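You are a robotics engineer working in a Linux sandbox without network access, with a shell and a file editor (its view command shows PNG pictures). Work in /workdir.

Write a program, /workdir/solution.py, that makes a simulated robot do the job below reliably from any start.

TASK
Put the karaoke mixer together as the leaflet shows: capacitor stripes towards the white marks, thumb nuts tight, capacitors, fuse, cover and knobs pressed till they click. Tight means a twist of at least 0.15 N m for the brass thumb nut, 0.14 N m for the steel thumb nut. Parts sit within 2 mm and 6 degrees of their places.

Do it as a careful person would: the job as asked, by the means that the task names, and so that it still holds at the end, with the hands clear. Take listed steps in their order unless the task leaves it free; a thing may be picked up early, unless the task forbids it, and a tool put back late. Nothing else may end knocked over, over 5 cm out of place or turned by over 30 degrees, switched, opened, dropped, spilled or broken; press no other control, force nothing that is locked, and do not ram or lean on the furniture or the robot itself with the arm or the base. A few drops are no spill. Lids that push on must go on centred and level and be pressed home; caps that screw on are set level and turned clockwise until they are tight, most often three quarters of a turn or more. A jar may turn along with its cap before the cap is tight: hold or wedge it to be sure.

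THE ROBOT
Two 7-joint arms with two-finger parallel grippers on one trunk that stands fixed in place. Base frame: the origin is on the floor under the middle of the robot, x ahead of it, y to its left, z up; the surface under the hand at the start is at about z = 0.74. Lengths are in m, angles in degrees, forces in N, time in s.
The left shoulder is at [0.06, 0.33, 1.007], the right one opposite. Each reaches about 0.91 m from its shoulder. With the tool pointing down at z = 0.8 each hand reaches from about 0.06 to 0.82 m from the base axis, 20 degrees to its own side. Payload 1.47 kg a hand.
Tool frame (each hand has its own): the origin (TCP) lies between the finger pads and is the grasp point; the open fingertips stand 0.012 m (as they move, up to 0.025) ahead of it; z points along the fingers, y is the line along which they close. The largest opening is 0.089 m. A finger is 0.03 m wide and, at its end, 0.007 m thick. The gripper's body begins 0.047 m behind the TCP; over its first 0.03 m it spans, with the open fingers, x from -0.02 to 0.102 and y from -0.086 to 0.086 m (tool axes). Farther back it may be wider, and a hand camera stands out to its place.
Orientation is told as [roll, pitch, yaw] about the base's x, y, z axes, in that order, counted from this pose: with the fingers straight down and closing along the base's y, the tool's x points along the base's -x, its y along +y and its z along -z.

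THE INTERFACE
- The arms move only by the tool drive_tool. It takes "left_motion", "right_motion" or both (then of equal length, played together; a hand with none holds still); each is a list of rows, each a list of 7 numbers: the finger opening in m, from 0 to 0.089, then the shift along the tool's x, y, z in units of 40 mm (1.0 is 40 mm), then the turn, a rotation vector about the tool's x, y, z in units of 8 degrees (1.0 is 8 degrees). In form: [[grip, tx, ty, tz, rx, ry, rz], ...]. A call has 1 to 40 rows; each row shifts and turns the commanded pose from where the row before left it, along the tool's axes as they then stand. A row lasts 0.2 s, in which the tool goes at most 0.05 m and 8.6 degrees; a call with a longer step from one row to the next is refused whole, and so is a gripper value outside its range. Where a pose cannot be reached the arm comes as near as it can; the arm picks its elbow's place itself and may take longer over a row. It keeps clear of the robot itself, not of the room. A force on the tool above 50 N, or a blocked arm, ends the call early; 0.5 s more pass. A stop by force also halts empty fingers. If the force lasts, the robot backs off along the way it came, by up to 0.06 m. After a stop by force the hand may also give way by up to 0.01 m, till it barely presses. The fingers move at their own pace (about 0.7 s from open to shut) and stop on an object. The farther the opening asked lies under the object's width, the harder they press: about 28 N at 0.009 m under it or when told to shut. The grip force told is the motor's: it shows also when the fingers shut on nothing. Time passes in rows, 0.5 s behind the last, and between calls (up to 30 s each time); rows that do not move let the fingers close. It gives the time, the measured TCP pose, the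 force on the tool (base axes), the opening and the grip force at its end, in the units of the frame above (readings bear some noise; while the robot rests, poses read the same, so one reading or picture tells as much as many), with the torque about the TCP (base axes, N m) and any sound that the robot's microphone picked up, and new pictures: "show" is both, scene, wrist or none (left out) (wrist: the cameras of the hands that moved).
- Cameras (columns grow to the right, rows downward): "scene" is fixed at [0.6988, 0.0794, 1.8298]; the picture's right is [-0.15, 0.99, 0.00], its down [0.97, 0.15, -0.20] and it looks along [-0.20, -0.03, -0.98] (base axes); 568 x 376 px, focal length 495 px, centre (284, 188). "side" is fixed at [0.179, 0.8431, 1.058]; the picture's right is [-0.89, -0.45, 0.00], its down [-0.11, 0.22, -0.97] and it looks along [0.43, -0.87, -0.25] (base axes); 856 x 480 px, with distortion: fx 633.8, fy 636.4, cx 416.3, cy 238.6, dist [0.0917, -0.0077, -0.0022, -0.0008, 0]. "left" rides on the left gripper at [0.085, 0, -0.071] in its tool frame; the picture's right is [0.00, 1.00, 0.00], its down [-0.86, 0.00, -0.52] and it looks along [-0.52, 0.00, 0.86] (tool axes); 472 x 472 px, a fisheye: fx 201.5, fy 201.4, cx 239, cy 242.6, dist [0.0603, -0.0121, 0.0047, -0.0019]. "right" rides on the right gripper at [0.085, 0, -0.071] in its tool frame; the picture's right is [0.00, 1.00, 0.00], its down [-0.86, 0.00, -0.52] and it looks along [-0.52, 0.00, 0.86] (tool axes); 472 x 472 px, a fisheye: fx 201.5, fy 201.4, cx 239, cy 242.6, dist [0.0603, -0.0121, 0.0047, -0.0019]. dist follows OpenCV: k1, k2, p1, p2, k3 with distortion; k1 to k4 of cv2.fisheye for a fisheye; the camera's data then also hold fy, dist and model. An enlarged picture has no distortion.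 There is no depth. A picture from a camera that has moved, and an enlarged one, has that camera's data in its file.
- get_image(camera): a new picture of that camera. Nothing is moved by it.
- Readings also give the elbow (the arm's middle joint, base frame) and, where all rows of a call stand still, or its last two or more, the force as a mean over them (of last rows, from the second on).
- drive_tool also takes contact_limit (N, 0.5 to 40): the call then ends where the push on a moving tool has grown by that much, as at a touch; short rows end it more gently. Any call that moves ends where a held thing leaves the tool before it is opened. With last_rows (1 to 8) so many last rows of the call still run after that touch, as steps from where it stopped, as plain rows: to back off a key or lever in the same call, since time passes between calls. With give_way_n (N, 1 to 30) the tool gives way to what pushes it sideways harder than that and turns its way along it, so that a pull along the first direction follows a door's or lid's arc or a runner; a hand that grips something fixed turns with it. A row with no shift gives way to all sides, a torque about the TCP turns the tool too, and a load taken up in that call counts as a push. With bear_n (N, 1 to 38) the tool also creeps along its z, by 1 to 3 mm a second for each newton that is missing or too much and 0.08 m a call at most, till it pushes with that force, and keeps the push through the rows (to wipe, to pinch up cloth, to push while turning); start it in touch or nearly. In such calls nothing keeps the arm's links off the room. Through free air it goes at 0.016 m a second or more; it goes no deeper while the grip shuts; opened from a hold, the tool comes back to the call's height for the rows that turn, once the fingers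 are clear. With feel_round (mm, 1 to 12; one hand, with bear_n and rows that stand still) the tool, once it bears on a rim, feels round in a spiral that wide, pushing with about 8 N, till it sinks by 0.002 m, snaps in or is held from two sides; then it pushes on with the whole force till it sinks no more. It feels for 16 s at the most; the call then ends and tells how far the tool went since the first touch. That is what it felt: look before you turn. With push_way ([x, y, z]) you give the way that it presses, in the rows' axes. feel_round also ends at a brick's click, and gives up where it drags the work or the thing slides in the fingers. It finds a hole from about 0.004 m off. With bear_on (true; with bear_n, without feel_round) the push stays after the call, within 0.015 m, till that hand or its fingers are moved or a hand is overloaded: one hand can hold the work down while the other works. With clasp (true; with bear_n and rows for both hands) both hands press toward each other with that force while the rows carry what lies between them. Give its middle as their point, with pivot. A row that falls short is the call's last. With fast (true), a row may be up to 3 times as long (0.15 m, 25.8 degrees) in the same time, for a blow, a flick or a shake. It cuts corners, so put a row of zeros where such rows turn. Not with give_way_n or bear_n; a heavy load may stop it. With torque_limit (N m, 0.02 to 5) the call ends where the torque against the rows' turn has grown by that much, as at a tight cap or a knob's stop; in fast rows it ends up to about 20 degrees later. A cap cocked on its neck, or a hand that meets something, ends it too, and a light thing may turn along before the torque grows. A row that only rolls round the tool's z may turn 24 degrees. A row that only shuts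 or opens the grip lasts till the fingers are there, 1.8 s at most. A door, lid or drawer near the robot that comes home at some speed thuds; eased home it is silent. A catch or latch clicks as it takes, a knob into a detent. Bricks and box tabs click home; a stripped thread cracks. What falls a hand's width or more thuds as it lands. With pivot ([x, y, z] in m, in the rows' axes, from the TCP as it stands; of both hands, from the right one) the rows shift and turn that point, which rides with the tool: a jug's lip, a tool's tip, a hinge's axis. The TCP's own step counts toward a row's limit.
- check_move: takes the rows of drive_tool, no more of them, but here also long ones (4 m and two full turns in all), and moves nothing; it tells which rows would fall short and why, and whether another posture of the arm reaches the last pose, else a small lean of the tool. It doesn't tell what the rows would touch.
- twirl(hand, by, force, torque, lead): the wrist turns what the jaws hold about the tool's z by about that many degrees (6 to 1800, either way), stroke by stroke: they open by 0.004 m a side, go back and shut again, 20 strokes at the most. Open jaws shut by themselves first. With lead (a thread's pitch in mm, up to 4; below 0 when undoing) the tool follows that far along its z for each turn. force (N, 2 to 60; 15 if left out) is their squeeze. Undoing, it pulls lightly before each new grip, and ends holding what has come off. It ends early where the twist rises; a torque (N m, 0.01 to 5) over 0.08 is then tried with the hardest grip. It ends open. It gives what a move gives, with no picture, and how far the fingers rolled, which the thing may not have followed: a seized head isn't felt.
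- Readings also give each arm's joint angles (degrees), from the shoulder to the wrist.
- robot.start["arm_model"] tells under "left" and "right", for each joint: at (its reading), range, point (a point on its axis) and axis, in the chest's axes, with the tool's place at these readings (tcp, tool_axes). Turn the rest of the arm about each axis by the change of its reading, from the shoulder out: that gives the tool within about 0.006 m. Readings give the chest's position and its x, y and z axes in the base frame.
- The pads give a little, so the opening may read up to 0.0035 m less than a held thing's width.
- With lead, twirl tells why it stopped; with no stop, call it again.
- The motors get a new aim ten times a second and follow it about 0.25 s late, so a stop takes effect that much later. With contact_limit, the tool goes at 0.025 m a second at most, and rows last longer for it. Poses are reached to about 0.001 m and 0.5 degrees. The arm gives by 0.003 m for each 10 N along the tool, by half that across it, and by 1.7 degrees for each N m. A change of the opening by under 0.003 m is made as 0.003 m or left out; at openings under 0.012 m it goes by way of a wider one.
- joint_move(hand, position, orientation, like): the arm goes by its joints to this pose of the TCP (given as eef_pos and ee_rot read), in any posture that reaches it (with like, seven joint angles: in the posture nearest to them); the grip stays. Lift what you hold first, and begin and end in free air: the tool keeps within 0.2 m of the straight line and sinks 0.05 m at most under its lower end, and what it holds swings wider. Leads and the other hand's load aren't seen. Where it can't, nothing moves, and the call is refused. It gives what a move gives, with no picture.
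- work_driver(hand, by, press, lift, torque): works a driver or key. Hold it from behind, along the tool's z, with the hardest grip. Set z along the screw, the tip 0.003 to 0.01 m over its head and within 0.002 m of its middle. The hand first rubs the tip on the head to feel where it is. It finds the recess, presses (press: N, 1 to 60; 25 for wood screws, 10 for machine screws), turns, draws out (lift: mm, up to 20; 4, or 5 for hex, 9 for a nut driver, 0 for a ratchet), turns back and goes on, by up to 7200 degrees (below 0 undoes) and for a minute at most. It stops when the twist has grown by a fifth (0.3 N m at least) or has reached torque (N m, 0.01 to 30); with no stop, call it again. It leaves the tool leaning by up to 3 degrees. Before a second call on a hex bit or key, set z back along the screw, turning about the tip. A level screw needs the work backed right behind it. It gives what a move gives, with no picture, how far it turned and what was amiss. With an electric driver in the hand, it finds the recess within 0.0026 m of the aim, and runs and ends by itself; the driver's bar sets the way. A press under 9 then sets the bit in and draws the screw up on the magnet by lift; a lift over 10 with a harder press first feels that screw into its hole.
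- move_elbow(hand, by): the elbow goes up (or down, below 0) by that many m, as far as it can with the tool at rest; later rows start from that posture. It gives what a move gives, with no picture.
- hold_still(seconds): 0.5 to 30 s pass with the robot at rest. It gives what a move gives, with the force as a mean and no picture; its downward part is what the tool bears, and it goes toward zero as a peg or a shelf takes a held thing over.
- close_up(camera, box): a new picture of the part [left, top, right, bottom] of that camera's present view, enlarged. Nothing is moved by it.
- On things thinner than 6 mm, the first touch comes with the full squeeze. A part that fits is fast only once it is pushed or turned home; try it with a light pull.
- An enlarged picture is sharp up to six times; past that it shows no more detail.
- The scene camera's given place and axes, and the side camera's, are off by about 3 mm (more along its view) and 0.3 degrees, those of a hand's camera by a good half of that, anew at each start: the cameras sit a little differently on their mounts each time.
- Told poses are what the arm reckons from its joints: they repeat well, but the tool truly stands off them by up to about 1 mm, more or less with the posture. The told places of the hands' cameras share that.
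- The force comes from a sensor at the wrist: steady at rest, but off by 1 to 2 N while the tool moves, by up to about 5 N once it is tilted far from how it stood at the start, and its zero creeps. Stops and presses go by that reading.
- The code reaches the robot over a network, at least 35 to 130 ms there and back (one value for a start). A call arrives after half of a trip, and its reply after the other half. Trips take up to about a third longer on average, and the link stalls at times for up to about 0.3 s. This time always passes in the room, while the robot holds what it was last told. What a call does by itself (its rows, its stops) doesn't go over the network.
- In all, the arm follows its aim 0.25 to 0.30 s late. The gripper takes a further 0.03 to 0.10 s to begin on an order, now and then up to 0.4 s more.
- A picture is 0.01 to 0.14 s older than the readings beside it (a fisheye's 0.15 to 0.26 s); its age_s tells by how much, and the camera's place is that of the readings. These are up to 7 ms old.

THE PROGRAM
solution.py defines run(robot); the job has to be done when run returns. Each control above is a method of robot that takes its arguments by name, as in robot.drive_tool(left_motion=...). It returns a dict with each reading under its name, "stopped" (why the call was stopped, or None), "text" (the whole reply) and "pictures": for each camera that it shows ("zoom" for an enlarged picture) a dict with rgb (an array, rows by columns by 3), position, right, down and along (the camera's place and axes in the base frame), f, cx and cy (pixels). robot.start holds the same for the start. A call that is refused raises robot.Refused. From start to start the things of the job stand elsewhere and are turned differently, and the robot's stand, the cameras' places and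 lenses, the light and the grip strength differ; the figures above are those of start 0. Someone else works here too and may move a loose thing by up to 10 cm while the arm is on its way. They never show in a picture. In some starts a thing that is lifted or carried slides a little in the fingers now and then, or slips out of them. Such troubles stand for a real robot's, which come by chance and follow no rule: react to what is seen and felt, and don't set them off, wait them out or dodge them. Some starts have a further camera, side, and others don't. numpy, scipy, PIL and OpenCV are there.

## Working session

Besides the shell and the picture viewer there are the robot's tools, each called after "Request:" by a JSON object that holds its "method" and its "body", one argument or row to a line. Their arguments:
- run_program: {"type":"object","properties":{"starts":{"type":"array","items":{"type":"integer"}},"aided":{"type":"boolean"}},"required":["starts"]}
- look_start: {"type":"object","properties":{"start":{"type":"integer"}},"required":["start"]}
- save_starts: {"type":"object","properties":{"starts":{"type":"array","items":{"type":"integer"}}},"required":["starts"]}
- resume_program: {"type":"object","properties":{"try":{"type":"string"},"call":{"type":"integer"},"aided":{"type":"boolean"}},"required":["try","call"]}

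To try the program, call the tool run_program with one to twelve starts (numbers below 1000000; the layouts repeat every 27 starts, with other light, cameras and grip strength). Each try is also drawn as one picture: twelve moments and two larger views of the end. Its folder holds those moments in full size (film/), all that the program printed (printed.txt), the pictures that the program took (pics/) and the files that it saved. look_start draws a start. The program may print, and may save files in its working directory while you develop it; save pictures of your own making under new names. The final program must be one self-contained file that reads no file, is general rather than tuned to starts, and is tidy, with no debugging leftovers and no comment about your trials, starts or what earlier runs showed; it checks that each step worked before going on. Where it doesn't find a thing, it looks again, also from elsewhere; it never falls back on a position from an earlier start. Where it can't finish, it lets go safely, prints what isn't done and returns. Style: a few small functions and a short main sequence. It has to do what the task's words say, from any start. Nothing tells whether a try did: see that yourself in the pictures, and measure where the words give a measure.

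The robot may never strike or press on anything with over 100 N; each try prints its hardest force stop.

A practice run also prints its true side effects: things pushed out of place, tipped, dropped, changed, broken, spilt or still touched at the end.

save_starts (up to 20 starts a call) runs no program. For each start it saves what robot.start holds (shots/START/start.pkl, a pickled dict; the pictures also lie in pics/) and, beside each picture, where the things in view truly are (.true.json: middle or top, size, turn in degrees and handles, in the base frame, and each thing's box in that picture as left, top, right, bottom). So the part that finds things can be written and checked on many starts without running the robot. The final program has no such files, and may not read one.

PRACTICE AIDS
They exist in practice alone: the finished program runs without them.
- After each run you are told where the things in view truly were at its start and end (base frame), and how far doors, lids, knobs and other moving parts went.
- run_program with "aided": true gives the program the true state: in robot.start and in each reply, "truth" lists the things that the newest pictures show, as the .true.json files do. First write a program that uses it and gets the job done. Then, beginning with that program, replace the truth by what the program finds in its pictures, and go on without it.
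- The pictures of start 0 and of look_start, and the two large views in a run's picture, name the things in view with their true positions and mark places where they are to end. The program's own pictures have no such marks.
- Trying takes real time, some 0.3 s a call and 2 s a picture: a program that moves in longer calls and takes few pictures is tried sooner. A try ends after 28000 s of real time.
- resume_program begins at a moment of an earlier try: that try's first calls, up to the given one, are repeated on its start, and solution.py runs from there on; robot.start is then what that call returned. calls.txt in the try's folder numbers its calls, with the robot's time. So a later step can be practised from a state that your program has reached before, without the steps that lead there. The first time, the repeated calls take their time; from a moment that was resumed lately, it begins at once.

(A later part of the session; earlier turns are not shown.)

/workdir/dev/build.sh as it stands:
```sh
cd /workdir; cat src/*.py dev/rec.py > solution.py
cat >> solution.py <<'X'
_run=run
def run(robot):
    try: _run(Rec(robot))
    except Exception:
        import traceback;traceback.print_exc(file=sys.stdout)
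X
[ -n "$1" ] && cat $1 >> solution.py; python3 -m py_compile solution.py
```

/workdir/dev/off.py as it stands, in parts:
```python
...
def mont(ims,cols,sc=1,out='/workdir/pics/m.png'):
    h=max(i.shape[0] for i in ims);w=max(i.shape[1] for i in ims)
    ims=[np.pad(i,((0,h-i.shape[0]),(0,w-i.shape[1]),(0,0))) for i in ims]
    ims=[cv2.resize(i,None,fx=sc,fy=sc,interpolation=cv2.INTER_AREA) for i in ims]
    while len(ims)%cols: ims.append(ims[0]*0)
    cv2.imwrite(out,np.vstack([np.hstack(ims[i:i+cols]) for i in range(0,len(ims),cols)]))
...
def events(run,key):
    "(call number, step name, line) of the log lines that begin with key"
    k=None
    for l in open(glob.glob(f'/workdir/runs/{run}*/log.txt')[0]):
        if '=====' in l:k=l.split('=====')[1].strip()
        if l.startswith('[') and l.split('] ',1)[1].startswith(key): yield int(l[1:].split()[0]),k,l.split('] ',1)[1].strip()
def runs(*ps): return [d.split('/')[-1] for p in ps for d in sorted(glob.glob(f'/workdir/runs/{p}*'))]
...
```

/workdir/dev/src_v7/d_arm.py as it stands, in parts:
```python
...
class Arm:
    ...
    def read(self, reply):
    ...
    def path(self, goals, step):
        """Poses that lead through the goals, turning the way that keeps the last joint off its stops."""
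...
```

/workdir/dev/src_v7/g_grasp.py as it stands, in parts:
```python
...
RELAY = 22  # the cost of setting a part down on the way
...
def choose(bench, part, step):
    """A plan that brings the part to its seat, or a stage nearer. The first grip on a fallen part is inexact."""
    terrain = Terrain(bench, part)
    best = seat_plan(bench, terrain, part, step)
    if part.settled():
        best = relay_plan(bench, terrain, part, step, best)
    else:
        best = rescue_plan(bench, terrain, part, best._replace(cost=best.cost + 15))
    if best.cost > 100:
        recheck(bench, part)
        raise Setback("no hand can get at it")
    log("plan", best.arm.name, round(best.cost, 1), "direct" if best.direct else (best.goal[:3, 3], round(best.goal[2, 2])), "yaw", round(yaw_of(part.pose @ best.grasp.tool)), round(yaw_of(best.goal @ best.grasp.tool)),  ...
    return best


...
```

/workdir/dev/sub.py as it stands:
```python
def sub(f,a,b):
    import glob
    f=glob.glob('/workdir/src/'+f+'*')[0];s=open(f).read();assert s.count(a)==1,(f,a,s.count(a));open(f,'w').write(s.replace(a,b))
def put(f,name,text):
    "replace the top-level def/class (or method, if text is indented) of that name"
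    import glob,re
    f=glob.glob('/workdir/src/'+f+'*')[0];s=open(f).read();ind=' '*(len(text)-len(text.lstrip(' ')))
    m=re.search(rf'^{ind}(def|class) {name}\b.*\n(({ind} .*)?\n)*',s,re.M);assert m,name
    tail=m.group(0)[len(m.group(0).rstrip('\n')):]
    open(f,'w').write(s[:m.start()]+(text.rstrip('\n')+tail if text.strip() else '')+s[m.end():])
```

```bash
cd /workdir && cat > /tmp/s.py <<'X'
exec(open('/workdir/dev/sub.py').read())
sub('g','''    if best.cost > 100:
        recheck''','''    if best.cost > 100 + 2 * RELAY:
        recheck''')
X
python3 /tmp/s.py; sh dev/build.sh; df -h /workdir | tail -1; du -sh runs; cat dev/sum.sh
```

```text
/dev/vda        252G   20G   62G  24% /
17G	runs
for d in /workdir/runs/$1*; do echo "## ${d##*start}"; grep -h "SETBACK\|END\|top press\|missing \['\|Error\|Cannot\|thud\|crack\|pull\|force\b" $d/log.txt | cut -c1-110; done
```

Request:
{"method": "run_program", "body": {
  "starts": [240,241,242,243,244,245,246,247,248,249,250,264]
}}

```text
start 240: the program ran to its end; ended at 1142 s after 521 calls; force stops 0; side effects: none; picture: runs/035_start240/film.png
truly, at the start (base frame, m): mixer chassis middle [0.567, 0.001, 0.764], turned -90.0 degrees; ring transformer middle [0.697, -0.061, 0.752], turned -66.0 degrees; clamp disc middle [0.596, 0.168, 0.743], turned 53.0 degrees; black heat sink middle [0.677, -0.157, 0.758], turned -157.0 degrees; brown tone board middle [0.481, 0.268, 0.754], turned -89.0 degrees; radio module middle [0.744, -0.327, 0.748], turned 75.0 degrees; blue face plate middle [0.699, 0.147, 0.753], turned -92.0 degrees; brass thumb nut middle [0.672, 0.406, 0.745], turned -135.0 degrees; blue capacitor middle [0.626, -0.318, 0.756], turned -169.0 degrees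; blue capacitor middle [0.572, -0.315, 0.756], turned -18.0 degrees; red fuse middle [0.505, -0.366, 0.743], turned -127.0 degrees; steel thumb nut middle [0.55, 0.335, 0.745], turned -18.0 degrees; steel thumb nut middle [0.798, 0.298, 0.745], turned -80.0 degrees; black knob middle [0.501, -0.172, 0.748], turned -38.0 degrees; black knob middle [0.561, -0.177, 0.748], turned 13.0 degrees; black knob middle [0.476, -0.25, 0.748], turned -65.0 degrees
truly, at the end (base frame, m): mixer chassis middle [0.568, 0.002, 0.764], turned -90.0 degrees; ring transformer middle [0.601, 0.082, 0.759], turned -96.0 degrees; clamp disc middle [0.6, 0.083, 0.774], turned 156.0 degrees; black heat sink middle [0.601, -0.08, 0.769], turned -90.0 degrees; brown tone board middle [0.534, 0.001, 0.771], turned -90.0 degrees; radio module middle [0.534, 0.063, 0.766], turned -90.0 degrees; blue face plate middle [0.535, 0.002, 0.76], turned -90.0 degrees; brass thumb nut middle [0.6, 0.083, 0.783], turned -165.0 degrees; blue capacitor middle [0.6, 0.028, 0.767], turned -91.0 degrees; blue capacitor middle [0.601, -0.006, 0.767], turned -90.0 degrees; red fuse middle [0.601, -0.039, 0.764], turned 90.0 degrees; steel thumb nut middle [0.535, -0.099, 0.779], turned -132.0 degrees; steel thumb nut middle [0.534, 0.103, 0.779], turned -172.0 degrees; black knob middle [0.534, 0.021, 0.783], turned -63.0 degrees; black knob middle [0.534, -0.007, 0.783], turned 15.0 degrees; black knob middle [0.534, -0.035, 0.783], turned -157.0 degrees

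start 241: the program ran to its end; ended at 1057 s after 479 calls; force stops 0; side effects: none; picture: runs/035_start241/film.png
truly, at the start (base frame, m): mixer chassis middle [0.574, -0.008, 0.764], turned -92.0 degrees; ring transformer middle [0.798, 0.379, 0.752], turned -54.0 degrees; clamp disc middle [0.601, 0.455, 0.743], turned 136.0 degrees; black heat sink middle [0.47, -0.003, 0.758], turned -78.0 degrees; brown tone board middle [0.5, 0.282, 0.754], turned -99.0 degrees; radio module middle [0.776, -0.311, 0.748], turned 122.0 degrees; blue face plate middle [0.71, 0.17, 0.753], turned -90.0 degrees; brass thumb nut middle [0.62, 0.313, 0.745], turned 23.0 degrees; blue capacitor middle [0.473, 0.094, 0.756], turned -127.0 degrees; blue capacitor middle [0.482, -0.16, 0.756], turned -38.0 degrees; red fuse middle [0.479, -0.093, 0.743], turned -78.0 degrees; steel thumb nut middle [0.623, 0.247, 0.745], turned -158.0 degrees; steel thumb nut middle [0.633, 0.187, 0.745], turned 78.0 degrees; black knob middle [0.574, -0.268, 0.748], turned -170.0 degrees; black knob middle [0.619, -0.259, 0.748], turned -78.0 degrees; black knob middle [0.473, -0.204, 0.748], turned 83.0 degrees
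truly, at the end (base frame, m): mixer chassis middle [0.574, -0.008, 0.764], turned -92.0 degrees; ring transformer middle [0.609, 0.072, 0.759], turned -131.0 degrees; clamp disc middle [0.609, 0.072, 0.774], turned 135.0 degrees; black heat sink middle [0.604, -0.09, 0.769], turned -92.0 degrees; brown tone board middle [0.54, -0.007, 0.771], turned -92.0 degrees; radio module middle [0.542, 0.055, 0.766], turned -92.0 degrees; blue face plate middle [0.541, -0.007, 0.76], turned -92.0 degrees; brass thumb nut middle [0.61, 0.072, 0.783], turned 4.0 degrees; blue capacitor middle [0.607, -0.017, 0.767], turned -91.0 degrees; blue capacitor middle [0.608, 0.017, 0.767], turned -92.0 degrees; red fuse middle [0.606, -0.05, 0.764], turned 88.0 degrees; steel thumb nut middle [0.538, -0.108, 0.779], turned 167.0 degrees; steel thumb nut middle [0.544, 0.094, 0.779], turned 113.0 degrees; black knob middle [0.541, 0.013, 0.783], turned 162.0 degrees; black knob middle [0.54, -0.015, 0.783], turned -52.0 degrees; black knob middle [0.539, -0.043, 0.783], turned 156.0 degrees

start 242: the program ran to its end; ended at 1111 s after 481 calls; force stops 0; side effects: none; picture: runs/035_start242/film.png
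truly, at the start (base frame, m): mixer chassis middle [0.639, 0.034, 0.764], turned -87.0 degrees; ring transformer middle [0.874, 0.321, 0.752], turned 154.0 degrees; clamp disc middle [0.536, 0.198, 0.743], turned -49.0 degrees; black heat sink middle [0.575, -0.133, 0.758], turned -48.0 degrees; brown tone board middle [0.697, 0.426, 0.754], turned -97.0 degrees; radio module middle [0.567, -0.198, 0.748], turned -84.0 degrees; blue face plate middle [0.76, 0.17, 0.753], turned -90.0 degrees; brass thumb nut middle [0.541, 0.28, 0.745], turned -133.0 degrees; blue capacitor middle [0.557, -0.332, 0.756], turned -100.0 degrees; blue capacitor middle [0.523, 0.015, 0.756], turned 154.0 degrees; red fuse middle [0.531, 0.064, 0.743], turned -65.0 degrees; steel thumb nut middle [0.6, 0.191, 0.745], turned -92.0 degrees; steel thumb nut middle [0.682, 0.197, 0.745], turned -79.0 degrees; black knob middle [0.684, -0.215, 0.748], turned -132.0 degrees; black knob middle [0.625, -0.212, 0.748], turned -136.0 degrees; black knob middle [0.537, -0.086, 0.748], turned -100.0 degrees
truly, at the end (base frame, m): mixer chassis middle [0.639, 0.034, 0.764], turned -87.0 degrees; ring transformer middle [0.667, 0.117, 0.759], turned 131.0 degrees; clamp disc middle [0.668, 0.117, 0.774], turned -46.0 degrees; black heat sink middle [0.677, -0.046, 0.769], turned -86.0 degrees; brown tone board middle [0.606, 0.031, 0.771], turned -87.0 degrees; radio module middle [0.602, 0.093, 0.766], turned -87.0 degrees; blue face plate middle [0.607, 0.031, 0.76], turned -87.0 degrees; brass thumb nut middle [0.667, 0.117, 0.783], turned -145.0 degrees; blue capacitor middle [0.673, 0.028, 0.767], turned -87.0 degrees; blue capacitor middle [0.671, 0.062, 0.767], turned -87.0 degrees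; red fuse middle [0.675, -0.005, 0.764], turned 93.0 degrees; steel thumb nut middle [0.6, 0.133, 0.779], turned -42.0 degrees; steel thumb nut middle [0.612, -0.069, 0.779], turned -139.0 degrees; black knob middle [0.606, 0.023, 0.783], turned -172.0 degrees; black knob middle [0.608, -0.005, 0.783], turned -133.0 degrees; black knob middle [0.604, 0.051, 0.783], turned -26.0 degrees

start 243: the program ran to its end; ended at 1133 s after 489 calls; force stops 0; side effects: none; picture: runs/035_start243/film.png
truly, at the start (base frame, m): mixer chassis middle [0.537, 0.003, 0.764], turned -89.0 degrees; ring transformer middle [0.46, 0.196, 0.752], turned 7.0 degrees; clamp disc middle [0.732, 0.359, 0.743], turned 162.0 degrees; black heat sink middle [0.459, -0.221, 0.758], turned 151.0 degrees; brown tone board middle [0.584, 0.315, 0.754], turned -2.0 degrees; radio module middle [0.428, -0.036, 0.748], turned 115.0 degrees; blue face plate middle [0.66, 0.12, 0.753], turned -90.0 degrees; brass thumb nut middle [0.742, 0.273, 0.745], turned 149.0 degrees; blue capacitor middle [0.546, -0.268, 0.756], turned -174.0 degrees; blue capacitor middle [0.484, -0.382, 0.756], turned 118.0 degrees; red fuse middle [0.453, -0.164, 0.743], turned 178.0 degrees; steel thumb nut middle [0.603, 0.251, 0.745], turned 81.0 degrees; steel thumb nut middle [0.582, 0.422, 0.745], turned -164.0 degrees; black knob middle [0.542, -0.44, 0.748], turned -32.0 degrees; black knob middle [0.587, -0.153, 0.748], turned -158.0 degrees; black knob middle [0.549, -0.223, 0.748], turned -90.0 degrees
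truly, at the end (base frame, m): mixer chassis middle [0.537, 0.003, 0.764], turned -88.0 degrees; ring transformer middle [0.568, 0.085, 0.759], turned -34.0 degrees; clamp disc middle [0.568, 0.085, 0.774], turned -94.0 degrees; black heat sink middle [0.572, -0.078, 0.769], turned 92.0 degrees; brown tone board middle [0.503, 0.002, 0.771], turned -88.0 degrees; radio module middle [0.501, 0.064, 0.766], turned -89.0 degrees; blue face plate middle [0.504, 0.002, 0.76], turned -88.0 degrees; brass thumb nut middle [0.568, 0.085, 0.783], turned 33.0 degrees; blue capacitor middle [0.57, -0.004, 0.767], turned -89.0 degrees; blue capacitor middle [0.569, 0.03, 0.767], turned -88.0 degrees; red fuse middle [0.57, -0.037, 0.764], turned -89.0 degrees; steel thumb nut middle [0.501, 0.103, 0.779], turned -160.0 degrees; steel thumb nut middle [0.507, -0.099, 0.779], turned 49.0 degrees; black knob middle [0.504, -0.034, 0.783], turned -28.0 degrees; black knob middle [0.503, 0.022, 0.783], turned -107.0 degrees; black knob middle [0.503, -0.006, 0.783], turned -62.0 degrees

start 244: the program ran to its end; ended at 1174 s after 527 calls; force stops 0; side effects: none; picture: runs/035_start244/film.png
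truly, at the start (base frame, m): mixer chassis middle [0.645, -0.085, 0.764], turned -89.0 degrees; ring transformer middle [0.631, 0.084, 0.752], turned -97.0 degrees; clamp disc middle [0.675, 0.203, 0.743], turned -124.0 degrees; black heat sink middle [0.616, -0.246, 0.758], turned 77.0 degrees; brown tone board middle [0.537, 0.192, 0.754], turned -94.0 degrees; radio module middle [0.694, -0.362, 0.748], turned -135.0 degrees; blue face plate middle [0.76, 0.07, 0.753], turned -90.0 degrees; brass thumb nut middle [0.798, 0.278, 0.745], turned -169.0 degrees; blue capacitor middle [0.525, -0.064, 0.756], turned -140.0 degrees; blue capacitor middle [0.535, -0.182, 0.756], turned 47.0 degrees; red fuse middle [0.597, -0.307, 0.743], turned -4.0 degrees; steel thumb nut middle [0.721, 0.288, 0.745], turned 143.0 degrees; steel thumb nut middle [0.695, 0.098, 0.745], turned 162.0 degrees; black knob middle [0.629, -0.445, 0.748], turned 172.0 degrees; black knob middle [0.524, 0.031, 0.748], turned -27.0 degrees; black knob middle [0.704, -0.269, 0.748], turned -100.0 degrees
truly, at the end (base frame, m): mixer chassis middle [0.644, -0.084, 0.764], turned -89.0 degrees; ring transformer middle [0.675, -0.003, 0.759], turned 15.0 degrees; clamp disc middle [0.676, -0.002, 0.774], turned -125.0 degrees; black heat sink middle [0.678, -0.165, 0.769], turned 91.0 degrees; brown tone board middle [0.61, -0.085, 0.771], turned -89.0 degrees; radio module middle [0.61, -0.023, 0.766], turned -89.0 degrees; blue face plate middle [0.611, -0.084, 0.76], turned -89.0 degrees; brass thumb nut middle [0.676, -0.003, 0.783], turned 140.0 degrees; blue capacitor middle [0.677, -0.058, 0.767], turned -90.0 degrees; blue capacitor middle [0.677, -0.092, 0.767], turned -89.0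 degrees; red fuse middle [0.678, -0.125, 0.764], turned 91.0 degrees; steel thumb nut middle [0.612, -0.185, 0.779], turned 67.0 degrees; steel thumb nut middle [0.61, 0.017, 0.779], turned -155.0 degrees; black knob middle [0.61, -0.093, 0.783], turned 165.0 degrees; black knob middle [0.61, -0.065, 0.783], turned -113.0 degrees; black knob middle [0.611, -0.121, 0.783], turned -14.0 degrees

start 245: the program ran to its end; ended at 1106 s after 491 calls; force stops 0; side effects: none; picture: runs/035_start245/film.png
truly, at the start (base frame, m): mixer chassis middle [0.638, -0.04, 0.764], turned -95.0 degrees; ring transformer middle [0.658, 0.179, 0.752], turned 118.0 degrees; clamp disc middle [0.728, 0.399, 0.743], turned -149.0 degrees; black heat sink middle [0.778, -0.363, 0.758], turned -36.0 degrees; brown tone board middle [0.561, 0.237, 0.754], turned 83.0 degrees; radio module middle [0.642, -0.406, 0.748], turned 95.0 degrees; blue face plate middle [0.76, 0.12, 0.753], turned -90.0 degrees; brass thumb nut middle [0.713, 0.271, 0.745], turned -7.0 degrees; blue capacitor middle [0.537, -0.408, 0.756], turned 148.0 degrees; blue capacitor middle [0.623, -0.204, 0.756], turned -84.0 degrees; red fuse middle [0.595, -0.244, 0.743], turned 126.0 degrees; steel thumb nut middle [0.64, 0.341, 0.745], turned -24.0 degrees; steel thumb nut middle [0.874, 0.247, 0.745], turned 100.0 degrees; black knob middle [0.686, -0.21, 0.748], turned 121.0 degrees; black knob middle [0.725, -0.318, 0.748], turned -169.0 degrees; black knob middle [0.546, -0.246, 0.748], turned 32.0 degrees
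truly, at the end (base frame, m): mixer chassis middle [0.638, -0.04, 0.764], turned -95.0 degrees; ring transformer middle [0.678, 0.038, 0.759], turned -126.0 degrees; clamp disc middle [0.678, 0.038, 0.774], turned -155.0 degrees; black heat sink middle [0.664, -0.124, 0.769], turned 85.0 degrees; brown tone board middle [0.604, -0.037, 0.771], turned -95.0 degrees; radio module middle [0.61, 0.024, 0.766], turned -95.0 degrees; blue face plate middle [0.605, -0.037, 0.76], turned -95.0 degrees; brass thumb nut middle [0.678, 0.038, 0.783], turned -26.0 degrees; blue capacitor middle [0.67, -0.05, 0.767], turned -95.0 degrees; blue capacitor middle [0.673, -0.017, 0.767], turned -95.0 degrees; red fuse middle [0.668, -0.083, 0.764], turned 85.0 degrees; steel thumb nut middle [0.597, -0.138, 0.779], turned -77.0 degrees; steel thumb nut middle [0.614, 0.064, 0.779], turned 52.0 degrees; black knob middle [0.606, -0.018, 0.783], turned 165.0 degrees; black knob middle [0.604, -0.045, 0.783], turned -146.0 degrees; black knob middle [0.601, -0.073, 0.783], turned 24.0 degrees

start 246: the program ran to its end; ended at 1139 s after 501 calls; force stops 0; side effects: none; picture: runs/035_start246/film.png
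truly, at the start (base frame, m): mixer chassis middle [0.588, -0.101, 0.764], turned -93.0 degrees; ring transformer middle [0.6, 0.269, 0.752], turned -135.0 degrees; clamp disc middle [0.781, 0.151, 0.743], turned 174.0 degrees; black heat sink middle [0.475, -0.134, 0.758], turned -83.0 degrees; brown tone board middle [0.513, 0.22, 0.754], turned -89.0 degrees; radio module middle [0.584, -0.31, 0.748], turned 20.0 degrees; blue face plate middle [0.71, 0.061, 0.753], turned -89.0 degrees; brass thumb nut middle [0.594, 0.156, 0.745], turned -140.0 degrees; blue capacitor middle [0.609, -0.431, 0.756], turned -83.0 degrees; blue capacitor middle [0.654, -0.247, 0.756], turned 17.0 degrees; red fuse middle [0.703, -0.375, 0.743], turned 4.0 degrees; steel thumb nut middle [0.834, 0.229, 0.745], turned -107.0 degrees; steel thumb nut middle [0.521, 0.366, 0.745], turned -1.0 degrees; black knob middle [0.763, -0.417, 0.748], turned -79.0 degrees; black knob middle [0.757, -0.356, 0.748], turned 77.0 degrees; black knob middle [0.606, -0.259, 0.748], turned -75.0 degrees
truly, at the end (base frame, m): mixer chassis middle [0.587, -0.101, 0.764], turned -93.0 degrees; ring transformer middle [0.623, -0.021, 0.759], turned -31.0 degrees; clamp disc middle [0.623, -0.022, 0.774], turned 127.0 degrees; black heat sink middle [0.616, -0.184, 0.769], turned -93.0 degrees; brown tone board middle [0.553, -0.1, 0.771], turned -93.0 degrees; radio module middle [0.555, -0.038, 0.766], turned -93.0 degrees; blue face plate middle [0.554, -0.1, 0.76], turned -93.0 degrees; brass thumb nut middle [0.623, -0.022, 0.783], turned -160.0 degrees; blue capacitor middle [0.619, -0.111, 0.767], turned -92.0 degrees; blue capacitor middle [0.621, -0.077, 0.767], turned -93.0 degrees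; red fuse middle [0.618, -0.144, 0.764], turned 87.0 degrees; steel thumb nut middle [0.558, 0.001, 0.779], turned 94.0 degrees; steel thumb nut middle [0.549, -0.201, 0.779], turned -52.0 degrees; black knob middle [0.554, -0.08, 0.783], turned -32.0 degrees; black knob middle [0.553, -0.108, 0.783], turned -117.0 degrees; black knob middle [0.551, -0.136, 0.783], turned -74.0 degrees

start 247: the program ran to its end; ended at 1160 s after 519 calls; force stops 0; side effects: none; picture: runs/035_start247/film.png
truly, at the start (base frame, m): mixer chassis middle [0.628, -0.105, 0.764], turned -89.0 degrees; ring transformer middle [0.845, 0.203, 0.752], turned -92.0 degrees; clamp disc middle [0.699, 0.24, 0.743], turned 32.0 degrees; black heat sink middle [0.668, -0.493, 0.758], turned 88.0 degrees; brown tone board middle [0.585, 0.331, 0.754], turned 118.0 degrees; radio module middle [0.572, -0.286, 0.748], turned 101.0 degrees; blue face plate middle [0.76, 0.07, 0.753], turned -90.0 degrees; brass thumb nut middle [0.71, 0.357, 0.745], turned -103.0 degrees; blue capacitor middle [0.669, -0.299, 0.756], turned 115.0 degrees; blue capacitor middle [0.532, -0.227, 0.756], turned -29.0 degrees; red fuse middle [0.633, -0.405, 0.743], turned 98.0 degrees; steel thumb nut middle [0.672, 0.047, 0.745], turned 178.0 degrees; steel thumb nut middle [0.581, 0.068, 0.745], turned -27.0 degrees; black knob middle [0.62, -0.254, 0.748], turned -14.0 degrees; black knob middle [0.51, -0.023, 0.748], turned 44.0 degrees; black knob middle [0.616, -0.349, 0.748], turned 108.0 degrees
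truly, at the end (base frame, m): mixer chassis middle [0.627, -0.105, 0.764], turned -89.0 degrees; ring transformer middle [0.659, -0.023, 0.759], turned 133.0 degrees; clamp disc middle [0.66, -0.023, 0.774], turned 15.0 degrees; black heat sink middle [0.661, -0.186, 0.769], turned -89.0 degrees; brown tone board middle [0.594, -0.105, 0.771], turned -89.0 degrees; radio module middle [0.593, -0.042, 0.766], turned -89.0 degrees; blue face plate middle [0.594, -0.104, 0.76], turned -89.0 degrees; brass thumb nut middle [0.66, -0.023, 0.783], turned -149.0 degrees; blue capacitor middle [0.66, -0.078, 0.767], turned -89.0 degrees; blue capacitor middle [0.66, -0.112, 0.767], turned -89.0 degrees; red fuse middle [0.661, -0.145, 0.764], turned 91.0 degrees; steel thumb nut middle [0.593, -0.004, 0.779], turned -21.0 degrees; steel thumb nut middle [0.595, -0.206, 0.779], turned -88.0 degrees; black knob middle [0.594, -0.141, 0.783], turned -16.0 degrees; black knob middle [0.594, -0.085, 0.783], turned -72.0 degrees; black knob middle [0.594, -0.113, 0.783], turned -158.0 degrees

start 248: the program ran to its end; ended at 1162 s after 494 calls; force stops 0; side effects: none; picture: runs/035_start248/film.png
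truly, at the start (base frame, m): mixer chassis middle [0.534, 0.013, 0.764], turned -89.0 degrees; ring transformer middle [0.566, 0.467, 0.752], turned 120.0 degrees; clamp disc middle [0.581, 0.355, 0.743], turned 157.0 degrees; black heat sink middle [0.526, -0.322, 0.758], turned 73.0 degrees; brown tone board middle [0.465, 0.292, 0.754], turned -90.0 degrees; radio module middle [0.655, -0.311, 0.748], turned -95.0 degrees; blue face plate middle [0.655, 0.223, 0.753], turned -92.0 degrees; brass thumb nut middle [0.588, 0.234, 0.745], turned 42.0 degrees; blue capacitor middle [0.56, -0.156, 0.756], turned -60.0 degrees; blue capacitor middle [0.423, -0.357, 0.756], turned 80.0 degrees; red fuse middle [0.472, -0.3, 0.743], turned 141.0 degrees; steel thumb nut middle [0.743, 0.286, 0.745], turned 55.0 degrees; steel thumb nut middle [0.408, 0.335, 0.745], turned -169.0 degrees; black knob middle [0.513, -0.264, 0.748], turned 44.0 degrees; black knob middle [0.478, -0.371, 0.748], turned -167.0 degrees; black knob middle [0.434, -0.064, 0.748], turned 33.0 degrees
truly, at the end (base frame, m): mixer chassis middle [0.533, 0.013, 0.764], turned -90.0 degrees; ring transformer middle [0.566, 0.094, 0.759], turned 75.0 degrees; clamp disc middle [0.566, 0.094, 0.774], turned 159.0 degrees; black heat sink middle [0.567, -0.068, 0.769], turned 90.0 degrees; brown tone board middle [0.5, 0.012, 0.771], turned -90.0 degrees; radio module middle [0.5, 0.075, 0.766], turned -89.0 degrees; blue face plate middle [0.5, 0.012, 0.76], turned -89.0 degrees; brass thumb nut middle [0.566, 0.094, 0.783], turned -167.0 degrees; blue capacitor middle [0.566, 0.005, 0.767], turned -90.0 degrees; blue capacitor middle [0.566, 0.039, 0.767], turned -90.0 degrees; red fuse middle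 [0.567, -0.028, 0.764], turned 90.0 degrees; steel thumb nut middle [0.501, -0.088, 0.779], turned -118.0 degrees; steel thumb nut middle [0.5, 0.114, 0.779], turned 170.0 degrees; black knob middle [0.5, 0.004, 0.783], turned 115.0 degrees; black knob middle [0.5, -0.024, 0.783], turned -162.0 degrees; black knob middle [0.5, 0.032, 0.783], turned 60.0 degrees

start 249: the program ran to its end; ended at 1192 s after 522 calls; force stops 0; side effects: none; picture: runs/035_start249/film.png
truly, at the start (base frame, m): mixer chassis middle [0.602, -0.103, 0.764], turned -89.0 degrees; ring transformer middle [0.653, 0.118, 0.752], turned -94.0 degrees; clamp disc middle [0.829, 0.214, 0.743], turned -58.0 degrees; black heat sink middle [0.622, -0.301, 0.758], turned -89.0 degrees; brown tone board middle [0.571, 0.176, 0.754], turned -97.0 degrees; radio module middle [0.742, -0.437, 0.748], turned 2.0 degrees; blue face plate middle [0.744, 0.063, 0.753], turned -98.0 degrees; brass thumb nut middle [0.71, 0.211, 0.745], turned 89.0 degrees; blue capacitor middle [0.577, -0.259, 0.756], turned 95.0 degrees; blue capacitor middle [0.5, -0.079, 0.756], turned 82.0 degrees; red fuse middle [0.729, -0.359, 0.743], turned 156.0 degrees; steel thumb nut middle [0.76, 0.285, 0.745], turned -21.0 degrees; steel thumb nut middle [0.667, 0.326, 0.745], turned 9.0 degrees; black knob middle [0.664, -0.346, 0.748], turned 103.0 degrees; black knob middle [0.704, -0.532, 0.748], turned 146.0 degrees; black knob middle [0.601, -0.415, 0.748], turned 148.0 degrees
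truly, at the end (base frame, m): mixer chassis middle [0.602, -0.1, 0.764], turned -89.0 degrees; ring transformer middle [0.634, -0.018, 0.759], turned 12.0 degrees; clamp disc middle [0.634, -0.018, 0.774], turned -66.0 degrees; black heat sink middle [0.636, -0.181, 0.769], turned -89.0 degrees; brown tone board middle [0.569, -0.101, 0.771], turned -89.0 degrees; radio module middle [0.568, -0.039, 0.766], turned -89.0 degrees; blue face plate middle [0.569, -0.099, 0.76], turned -89.0 degrees; brass thumb nut middle [0.634, -0.018, 0.783], turned 70.0 degrees; blue capacitor middle [0.636, -0.107, 0.767], turned -89.0 degrees; blue capacitor middle [0.635, -0.073, 0.767], turned -89.0 degrees; red fuse middle [0.636, -0.14, 0.764], turned 91.0 degrees; steel thumb nut middle [0.568, 0.001, 0.779], turned -41.0 degrees; steel thumb nut middle [0.571, -0.201, 0.779], turned 22.0 degrees; black knob middle [0.569, -0.137, 0.783], turned -162.0 degrees; black knob middle [0.569, -0.081, 0.783], turned 159.0 degrees; black knob middle [0.569, -0.109, 0.783], turned -118.0 degrees

start 250: the program ran to its end; ended at 1054 s after 468 calls; force stops 0; side effects: none; picture: runs/035_start250/film.png
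truly, at the start (base frame, m): mixer chassis middle [0.534, -0.123, 0.764], turned -84.0 degrees; ring transformer middle [0.533, 0.329, 0.752], turned 158.0 degrees; clamp disc middle [0.746, 0.284, 0.743], turned -176.0 degrees; black heat sink middle [0.544, -0.447, 0.758], turned -33.0 degrees; brown tone board middle [0.444, 0.155, 0.754], turned -91.0 degrees; radio module middle [0.57, -0.29, 0.748], turned 64.0 degrees; blue face plate middle [0.703, 0.167, 0.753], turned 9.0 degrees; brass thumb nut middle [0.418, -0.082, 0.745], turned 129.0 degrees; blue capacitor middle [0.478, -0.311, 0.756], turned -167.0 degrees; blue capacitor middle [0.686, -0.41, 0.756], turned -28.0 degrees; red fuse middle [0.431, -0.518, 0.743], turned 81.0 degrees; steel thumb nut middle [0.413, -0.026, 0.745], turned -162.0 degrees; steel thumb nut middle [0.51, 0.192, 0.745], turned -168.0 degrees; black knob middle [0.534, -0.39, 0.748], turned -117.0 degrees; black knob middle [0.46, -0.463, 0.748], turned -179.0 degrees; black knob middle [0.58, -0.376, 0.748], turned -149.0 degrees
truly, at the end (base frame, m): mixer chassis middle [0.531, -0.124, 0.764], turned -84.0 degrees; ring transformer middle [0.556, -0.039, 0.759], turned -107.0 degrees; clamp disc middle [0.557, -0.04, 0.774], turned 176.0 degrees; black heat sink middle [0.572, -0.202, 0.769], turned 96.0 degrees; brown tone board middle [0.498, -0.127, 0.771], turned -84.0 degrees; radio module middle [0.491, -0.065, 0.766], turned -85.0 degrees; blue face plate middle [0.498, -0.126, 0.76], turned -84.0 degrees; brass thumb nut middle [0.556, -0.04, 0.783], turned 110.0 degrees; blue capacitor middle [0.565, -0.128, 0.767], turned -85.0 degrees; blue capacitor middle [0.562, -0.095, 0.767], turned -84.0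 degrees; red fuse middle [0.567, -0.161, 0.764], turned 96.0 degrees; steel thumb nut middle [0.489, -0.026, 0.779], turned -144.0 degrees; steel thumb nut middle [0.508, -0.227, 0.779], turned 48.0 degrees; black knob middle [0.499, -0.135, 0.783], turned -81.0 degrees; black knob middle [0.501, -0.163, 0.783], turned -173.0 degrees; black knob middle [0.496, -0.107, 0.783], turned -176.0 degrees

start 264: the program ran to its end; ended at 1267 s after 547 calls; force stops 0; side effects: none; picture: runs/035_start264/film.png
truly, at the start (base frame, m): mixer chassis middle [0.686, -0.136, 0.764], turned -91.0 degrees; ring transformer middle [0.709, 0.067, 0.752], turned 178.0 degrees; clamp disc middle [0.725, 0.235, 0.743], turned -115.0 degrees; black heat sink middle [0.708, -0.356, 0.758], turned 1.0 degrees; brown tone board middle [0.584, 0.172, 0.754], turned -93.0 degrees; radio module middle [0.581, -0.14, 0.748], turned -66.0 degrees; blue face plate middle [0.804, -0.012, 0.753], turned -88.0 degrees; brass thumb nut middle [0.905, 0.166, 0.745], turned 14.0 degrees; blue capacitor middle [0.635, -0.355, 0.756], turned -165.0 degrees; blue capacitor middle [0.875, -0.384, 0.756], turned 72.0 degrees; red fuse middle [0.749, -0.402, 0.743], turned 19.0 degrees; steel thumb nut middle [0.754, 0.142, 0.745], turned -61.0 degrees; steel thumb nut middle [0.733, 0.297, 0.745], turned -1.0 degrees; black knob middle [0.636, -0.29, 0.748], turned -109.0 degrees; black knob middle [0.567, -0.355, 0.748], turned -85.0 degrees; black knob middle [0.716, -0.294, 0.748], turned 122.0 degrees
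truly, at the end (base frame, m): mixer chassis middle [0.68, -0.144, 0.764], turned -84.0 degrees; ring transformer middle [0.704, -0.06, 0.759], turned 170.0 degrees; clamp disc middle [0.704, -0.06, 0.774], turned -125.0 degrees; black heat sink middle [0.721, -0.222, 0.769], turned 96.0 degrees; brown tone board middle [0.646, -0.147, 0.771], turned -84.0 degrees; radio module middle [0.64, -0.085, 0.766], turned -84.0 degrees; blue face plate middle [0.647, -0.147, 0.76], turned -84.0 degrees; brass thumb nut middle [0.704, -0.06, 0.783], turned -18.0 degrees; blue capacitor middle [0.71, -0.115, 0.767], turned -84.0 degrees; blue capacitor middle [0.713, -0.149, 0.767], turned -84.0 degrees; red fuse middle [0.717, -0.181, 0.764], turned 96.0 degrees; steel thumb nut middle [0.658, -0.248, 0.779], turned 148.0 degrees; steel thumb nut middle [0.636, -0.047, 0.779], turned 78.0 degrees; black knob middle [0.647, -0.155, 0.783], turned -105.0 degrees; black knob middle [0.644, -0.127, 0.783], turned -164.0 degrees; black knob middle [0.65, -0.183, 0.783], turned 125.0 degrees
```

```bash
cd /workdir; sh dev/sum.sh 035; cp -r src dev/src_v8; cat > dev/margins.py <<'X'
exec(open('/workdir/dev/off.py').read())
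D=defaultdict(list);P=[]
for run in runs(*sys.argv[1:]):
    for n,k,l in events(run,'inspect'):
        m=re.match(r'inspect (.*?) (-?[\d.]+) \[',l);D['I '+m[1]].append((float(m[2]),run[-3:]))
    for n,k,l in events(run,'mixer'): D['M'].append((float(l.split()[1]),run[-3:]))
    for n,k,l in events(run,'CHECK'): D['C '+k].append((float(l.split()[-1]),run[-3:]))
    for n,k,l in events(run,'plan'):P.append((float(l.split()[2]),run[-3:],k))
for k in sorted(D):
    v=sorted(D[k]);print(k,len(v),*[f'{x[0]}/{x[1]}' for x in v[:5]],np.median([x[0] for x in v]))
print(sorted(P)[-6:])
X
python3 dev/margins.py 035
```

```text
## 240
[344 754] SETBACK the steel thumb nut left the fingers
[464 1061] SETBACK it has slid in the fingers
[521 1142] END 0
## 241
[169 368] SETBACK the fingers did not close on it
[177 377] SETBACK the fuse is not where it was seen
[479 1057] END 0
## 242
[50 87] SETBACK the transformer is not where it was seen
[481 1111] END 0
## 243
[301 579] SETBACK the steel thumb nut left the fingers
[489 1132] END 0
## 244
[94 146] SETBACK the fingers did not close on it
[103 166] SETBACK the brass thumb nut is not where it was seen
[443 1060] SETBACK the black knob left the fingers
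[527 1174] END 0
## 245
[120 319] SETBACK the capacitor is not where it was seen
[491 1106] END 0
## 246
[501 1139] END 0
## 247
[109 171] SETBACK the brass thumb nut left the fingers
[304 581] SETBACK the face plate left the fingers
[519 1160] END 0
## 248
[206 464] top press 1 -0.09998174149893657
[494 1162] END 0
## 249
[460 1104] SETBACK the black knob left the fingers
[522 1192] END 0
## 250
[262 503] SETBACK the face plate is not where it was seen
[468 1054] END 0
## 264
[45 75] pull [-7. -7.  0.] 5.393130197165297
[49 82] pulled [ 0.2 -0.5  0.1] [-4.2, -0.5, 0.0]
[547 1267] END 0
C black knob 36 0.43/240 0.64/243 0.69/248 0.7/264 0.71/264 0.78
C brass thumb nut 12 0.65/242 0.66/249 0.68/243 0.68/246 0.69/248 0.705
C capacitor 24 0.66/244 0.67/240 0.67/241 0.67/247 0.67/249 0.69
C clamp disc 12 0.48/243 0.56/240 0.56/246 0.56/248 0.59/241 0.64
C cover 12 0.72/240 0.78/247 0.8/249 0.82/241 0.83/244 0.83
C face plate 12 0.78/248 0.79/240 0.8/241 0.82/242 0.82/243 0.83
C fuse 12 0.53/243 0.57/244 0.58/240 0.59/249 0.59/250 0.6
C heat sink 12 0.72/240 0.73/247 0.74/245 0.74/250 0.76/244 0.775
C radio module 12 0.6/243 0.6/247 0.6/248 0.61/264 0.62/244 0.655
C silver knob 12 0.61/248 0.62/242 0.63/240 0.63/264 0.68/241 0.685
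C steel thumb nut 24 0.38/249 0.42/243 0.42/246 0.43/240 0.43/241 0.495
C tone board 12 0.77/242 0.77/243 0.79/241 0.79/247 0.8/240 0.805
C transformer 12 0.59/243 0.6/264 0.61/248 0.66/247 0.67/240 0.68
I black knob 39 0.74/264 0.75/240 0.75/240 0.76/244 0.76/264 0.79
I brass thumb nut 17 0.06/244 0.7/247 0.73/250 0.74/244 0.75/240 0.77
I capacitor 26 0.08/245 0.73/240 0.73/241 0.73/244 0.73/249 0.76
I chassis 2 0.66/264 0.67/264 0.665
I clamp disc 13 0.73/240 0.78/243 0.8/246 0.83/248 0.84/247 0.85
I cover 13 0.71/264 0.73/264 0.75/243 0.76/249 0.78/241 0.78
I face plate 15 0.09/250 0.85/250 0.87/240 0.87/241 0.87/246 0.89
I fuse 20 0.07/241 0.82/240 0.84/245 0.87/249 0.88/248 0.89
I heat sink 13 0.74/240 0.77/247 0.78/241 0.79/250 0.8/241 0.82
I radio module 12 0.68/248 0.72/246 0.79/242 0.79/249 0.87/244 0.88
I silver knob 12 0.72/242 0.72/244 0.72/264 0.73/248 0.73/249 0.745
I steel thumb nut 34 0.61/246 0.65/240 0.7/264 0.71/248 0.72/243 0.77
I tone board 12 0.79/248 0.81/240 0.81/242 0.81/244 0.81/264 0.83
I transformer 15 0.04/242 0.55/241 0.68/248 0.69/264 0.71/242 0.72
M 408 0.47/264 0.48/244 0.49/244 0.5/250 0.51/240 0.61
[(41.2, '249', 'fuse'), (42.1, '249', 'fuse'), (53.6, '264', 'face plate'), (54.5, '264', 'face plate'), (81.3, '264', 'brass thumb nut'), (82.5, '264', 'brass thumb nut')]
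```

```bash
cd /workdir && ls runs/035_start240/film | tail -5; cat > dev/ends.py <<'X'
exec(open('/workdir/dev/off.py').read())
import json
ims=[]
for run in runs(*sys.argv[1:]):
    fs=sorted(glob.glob(f'/workdir/runs/{run}/pics/*_zoom.png'),key=lambda f:int(os.path.basename(f).split('_')[0]));im=cv2.imread(fs[-1]);cv2.putText(im,run[-3:],(2,22),0,.8,(0,255,255),2);ims.append(im)
mont(ims,6,.65)
X
python3 dev/ends.py 035
```

```text
07_429s.png
08_536s.png
09_719s.png
10_940s.png
11_1142s.png
```

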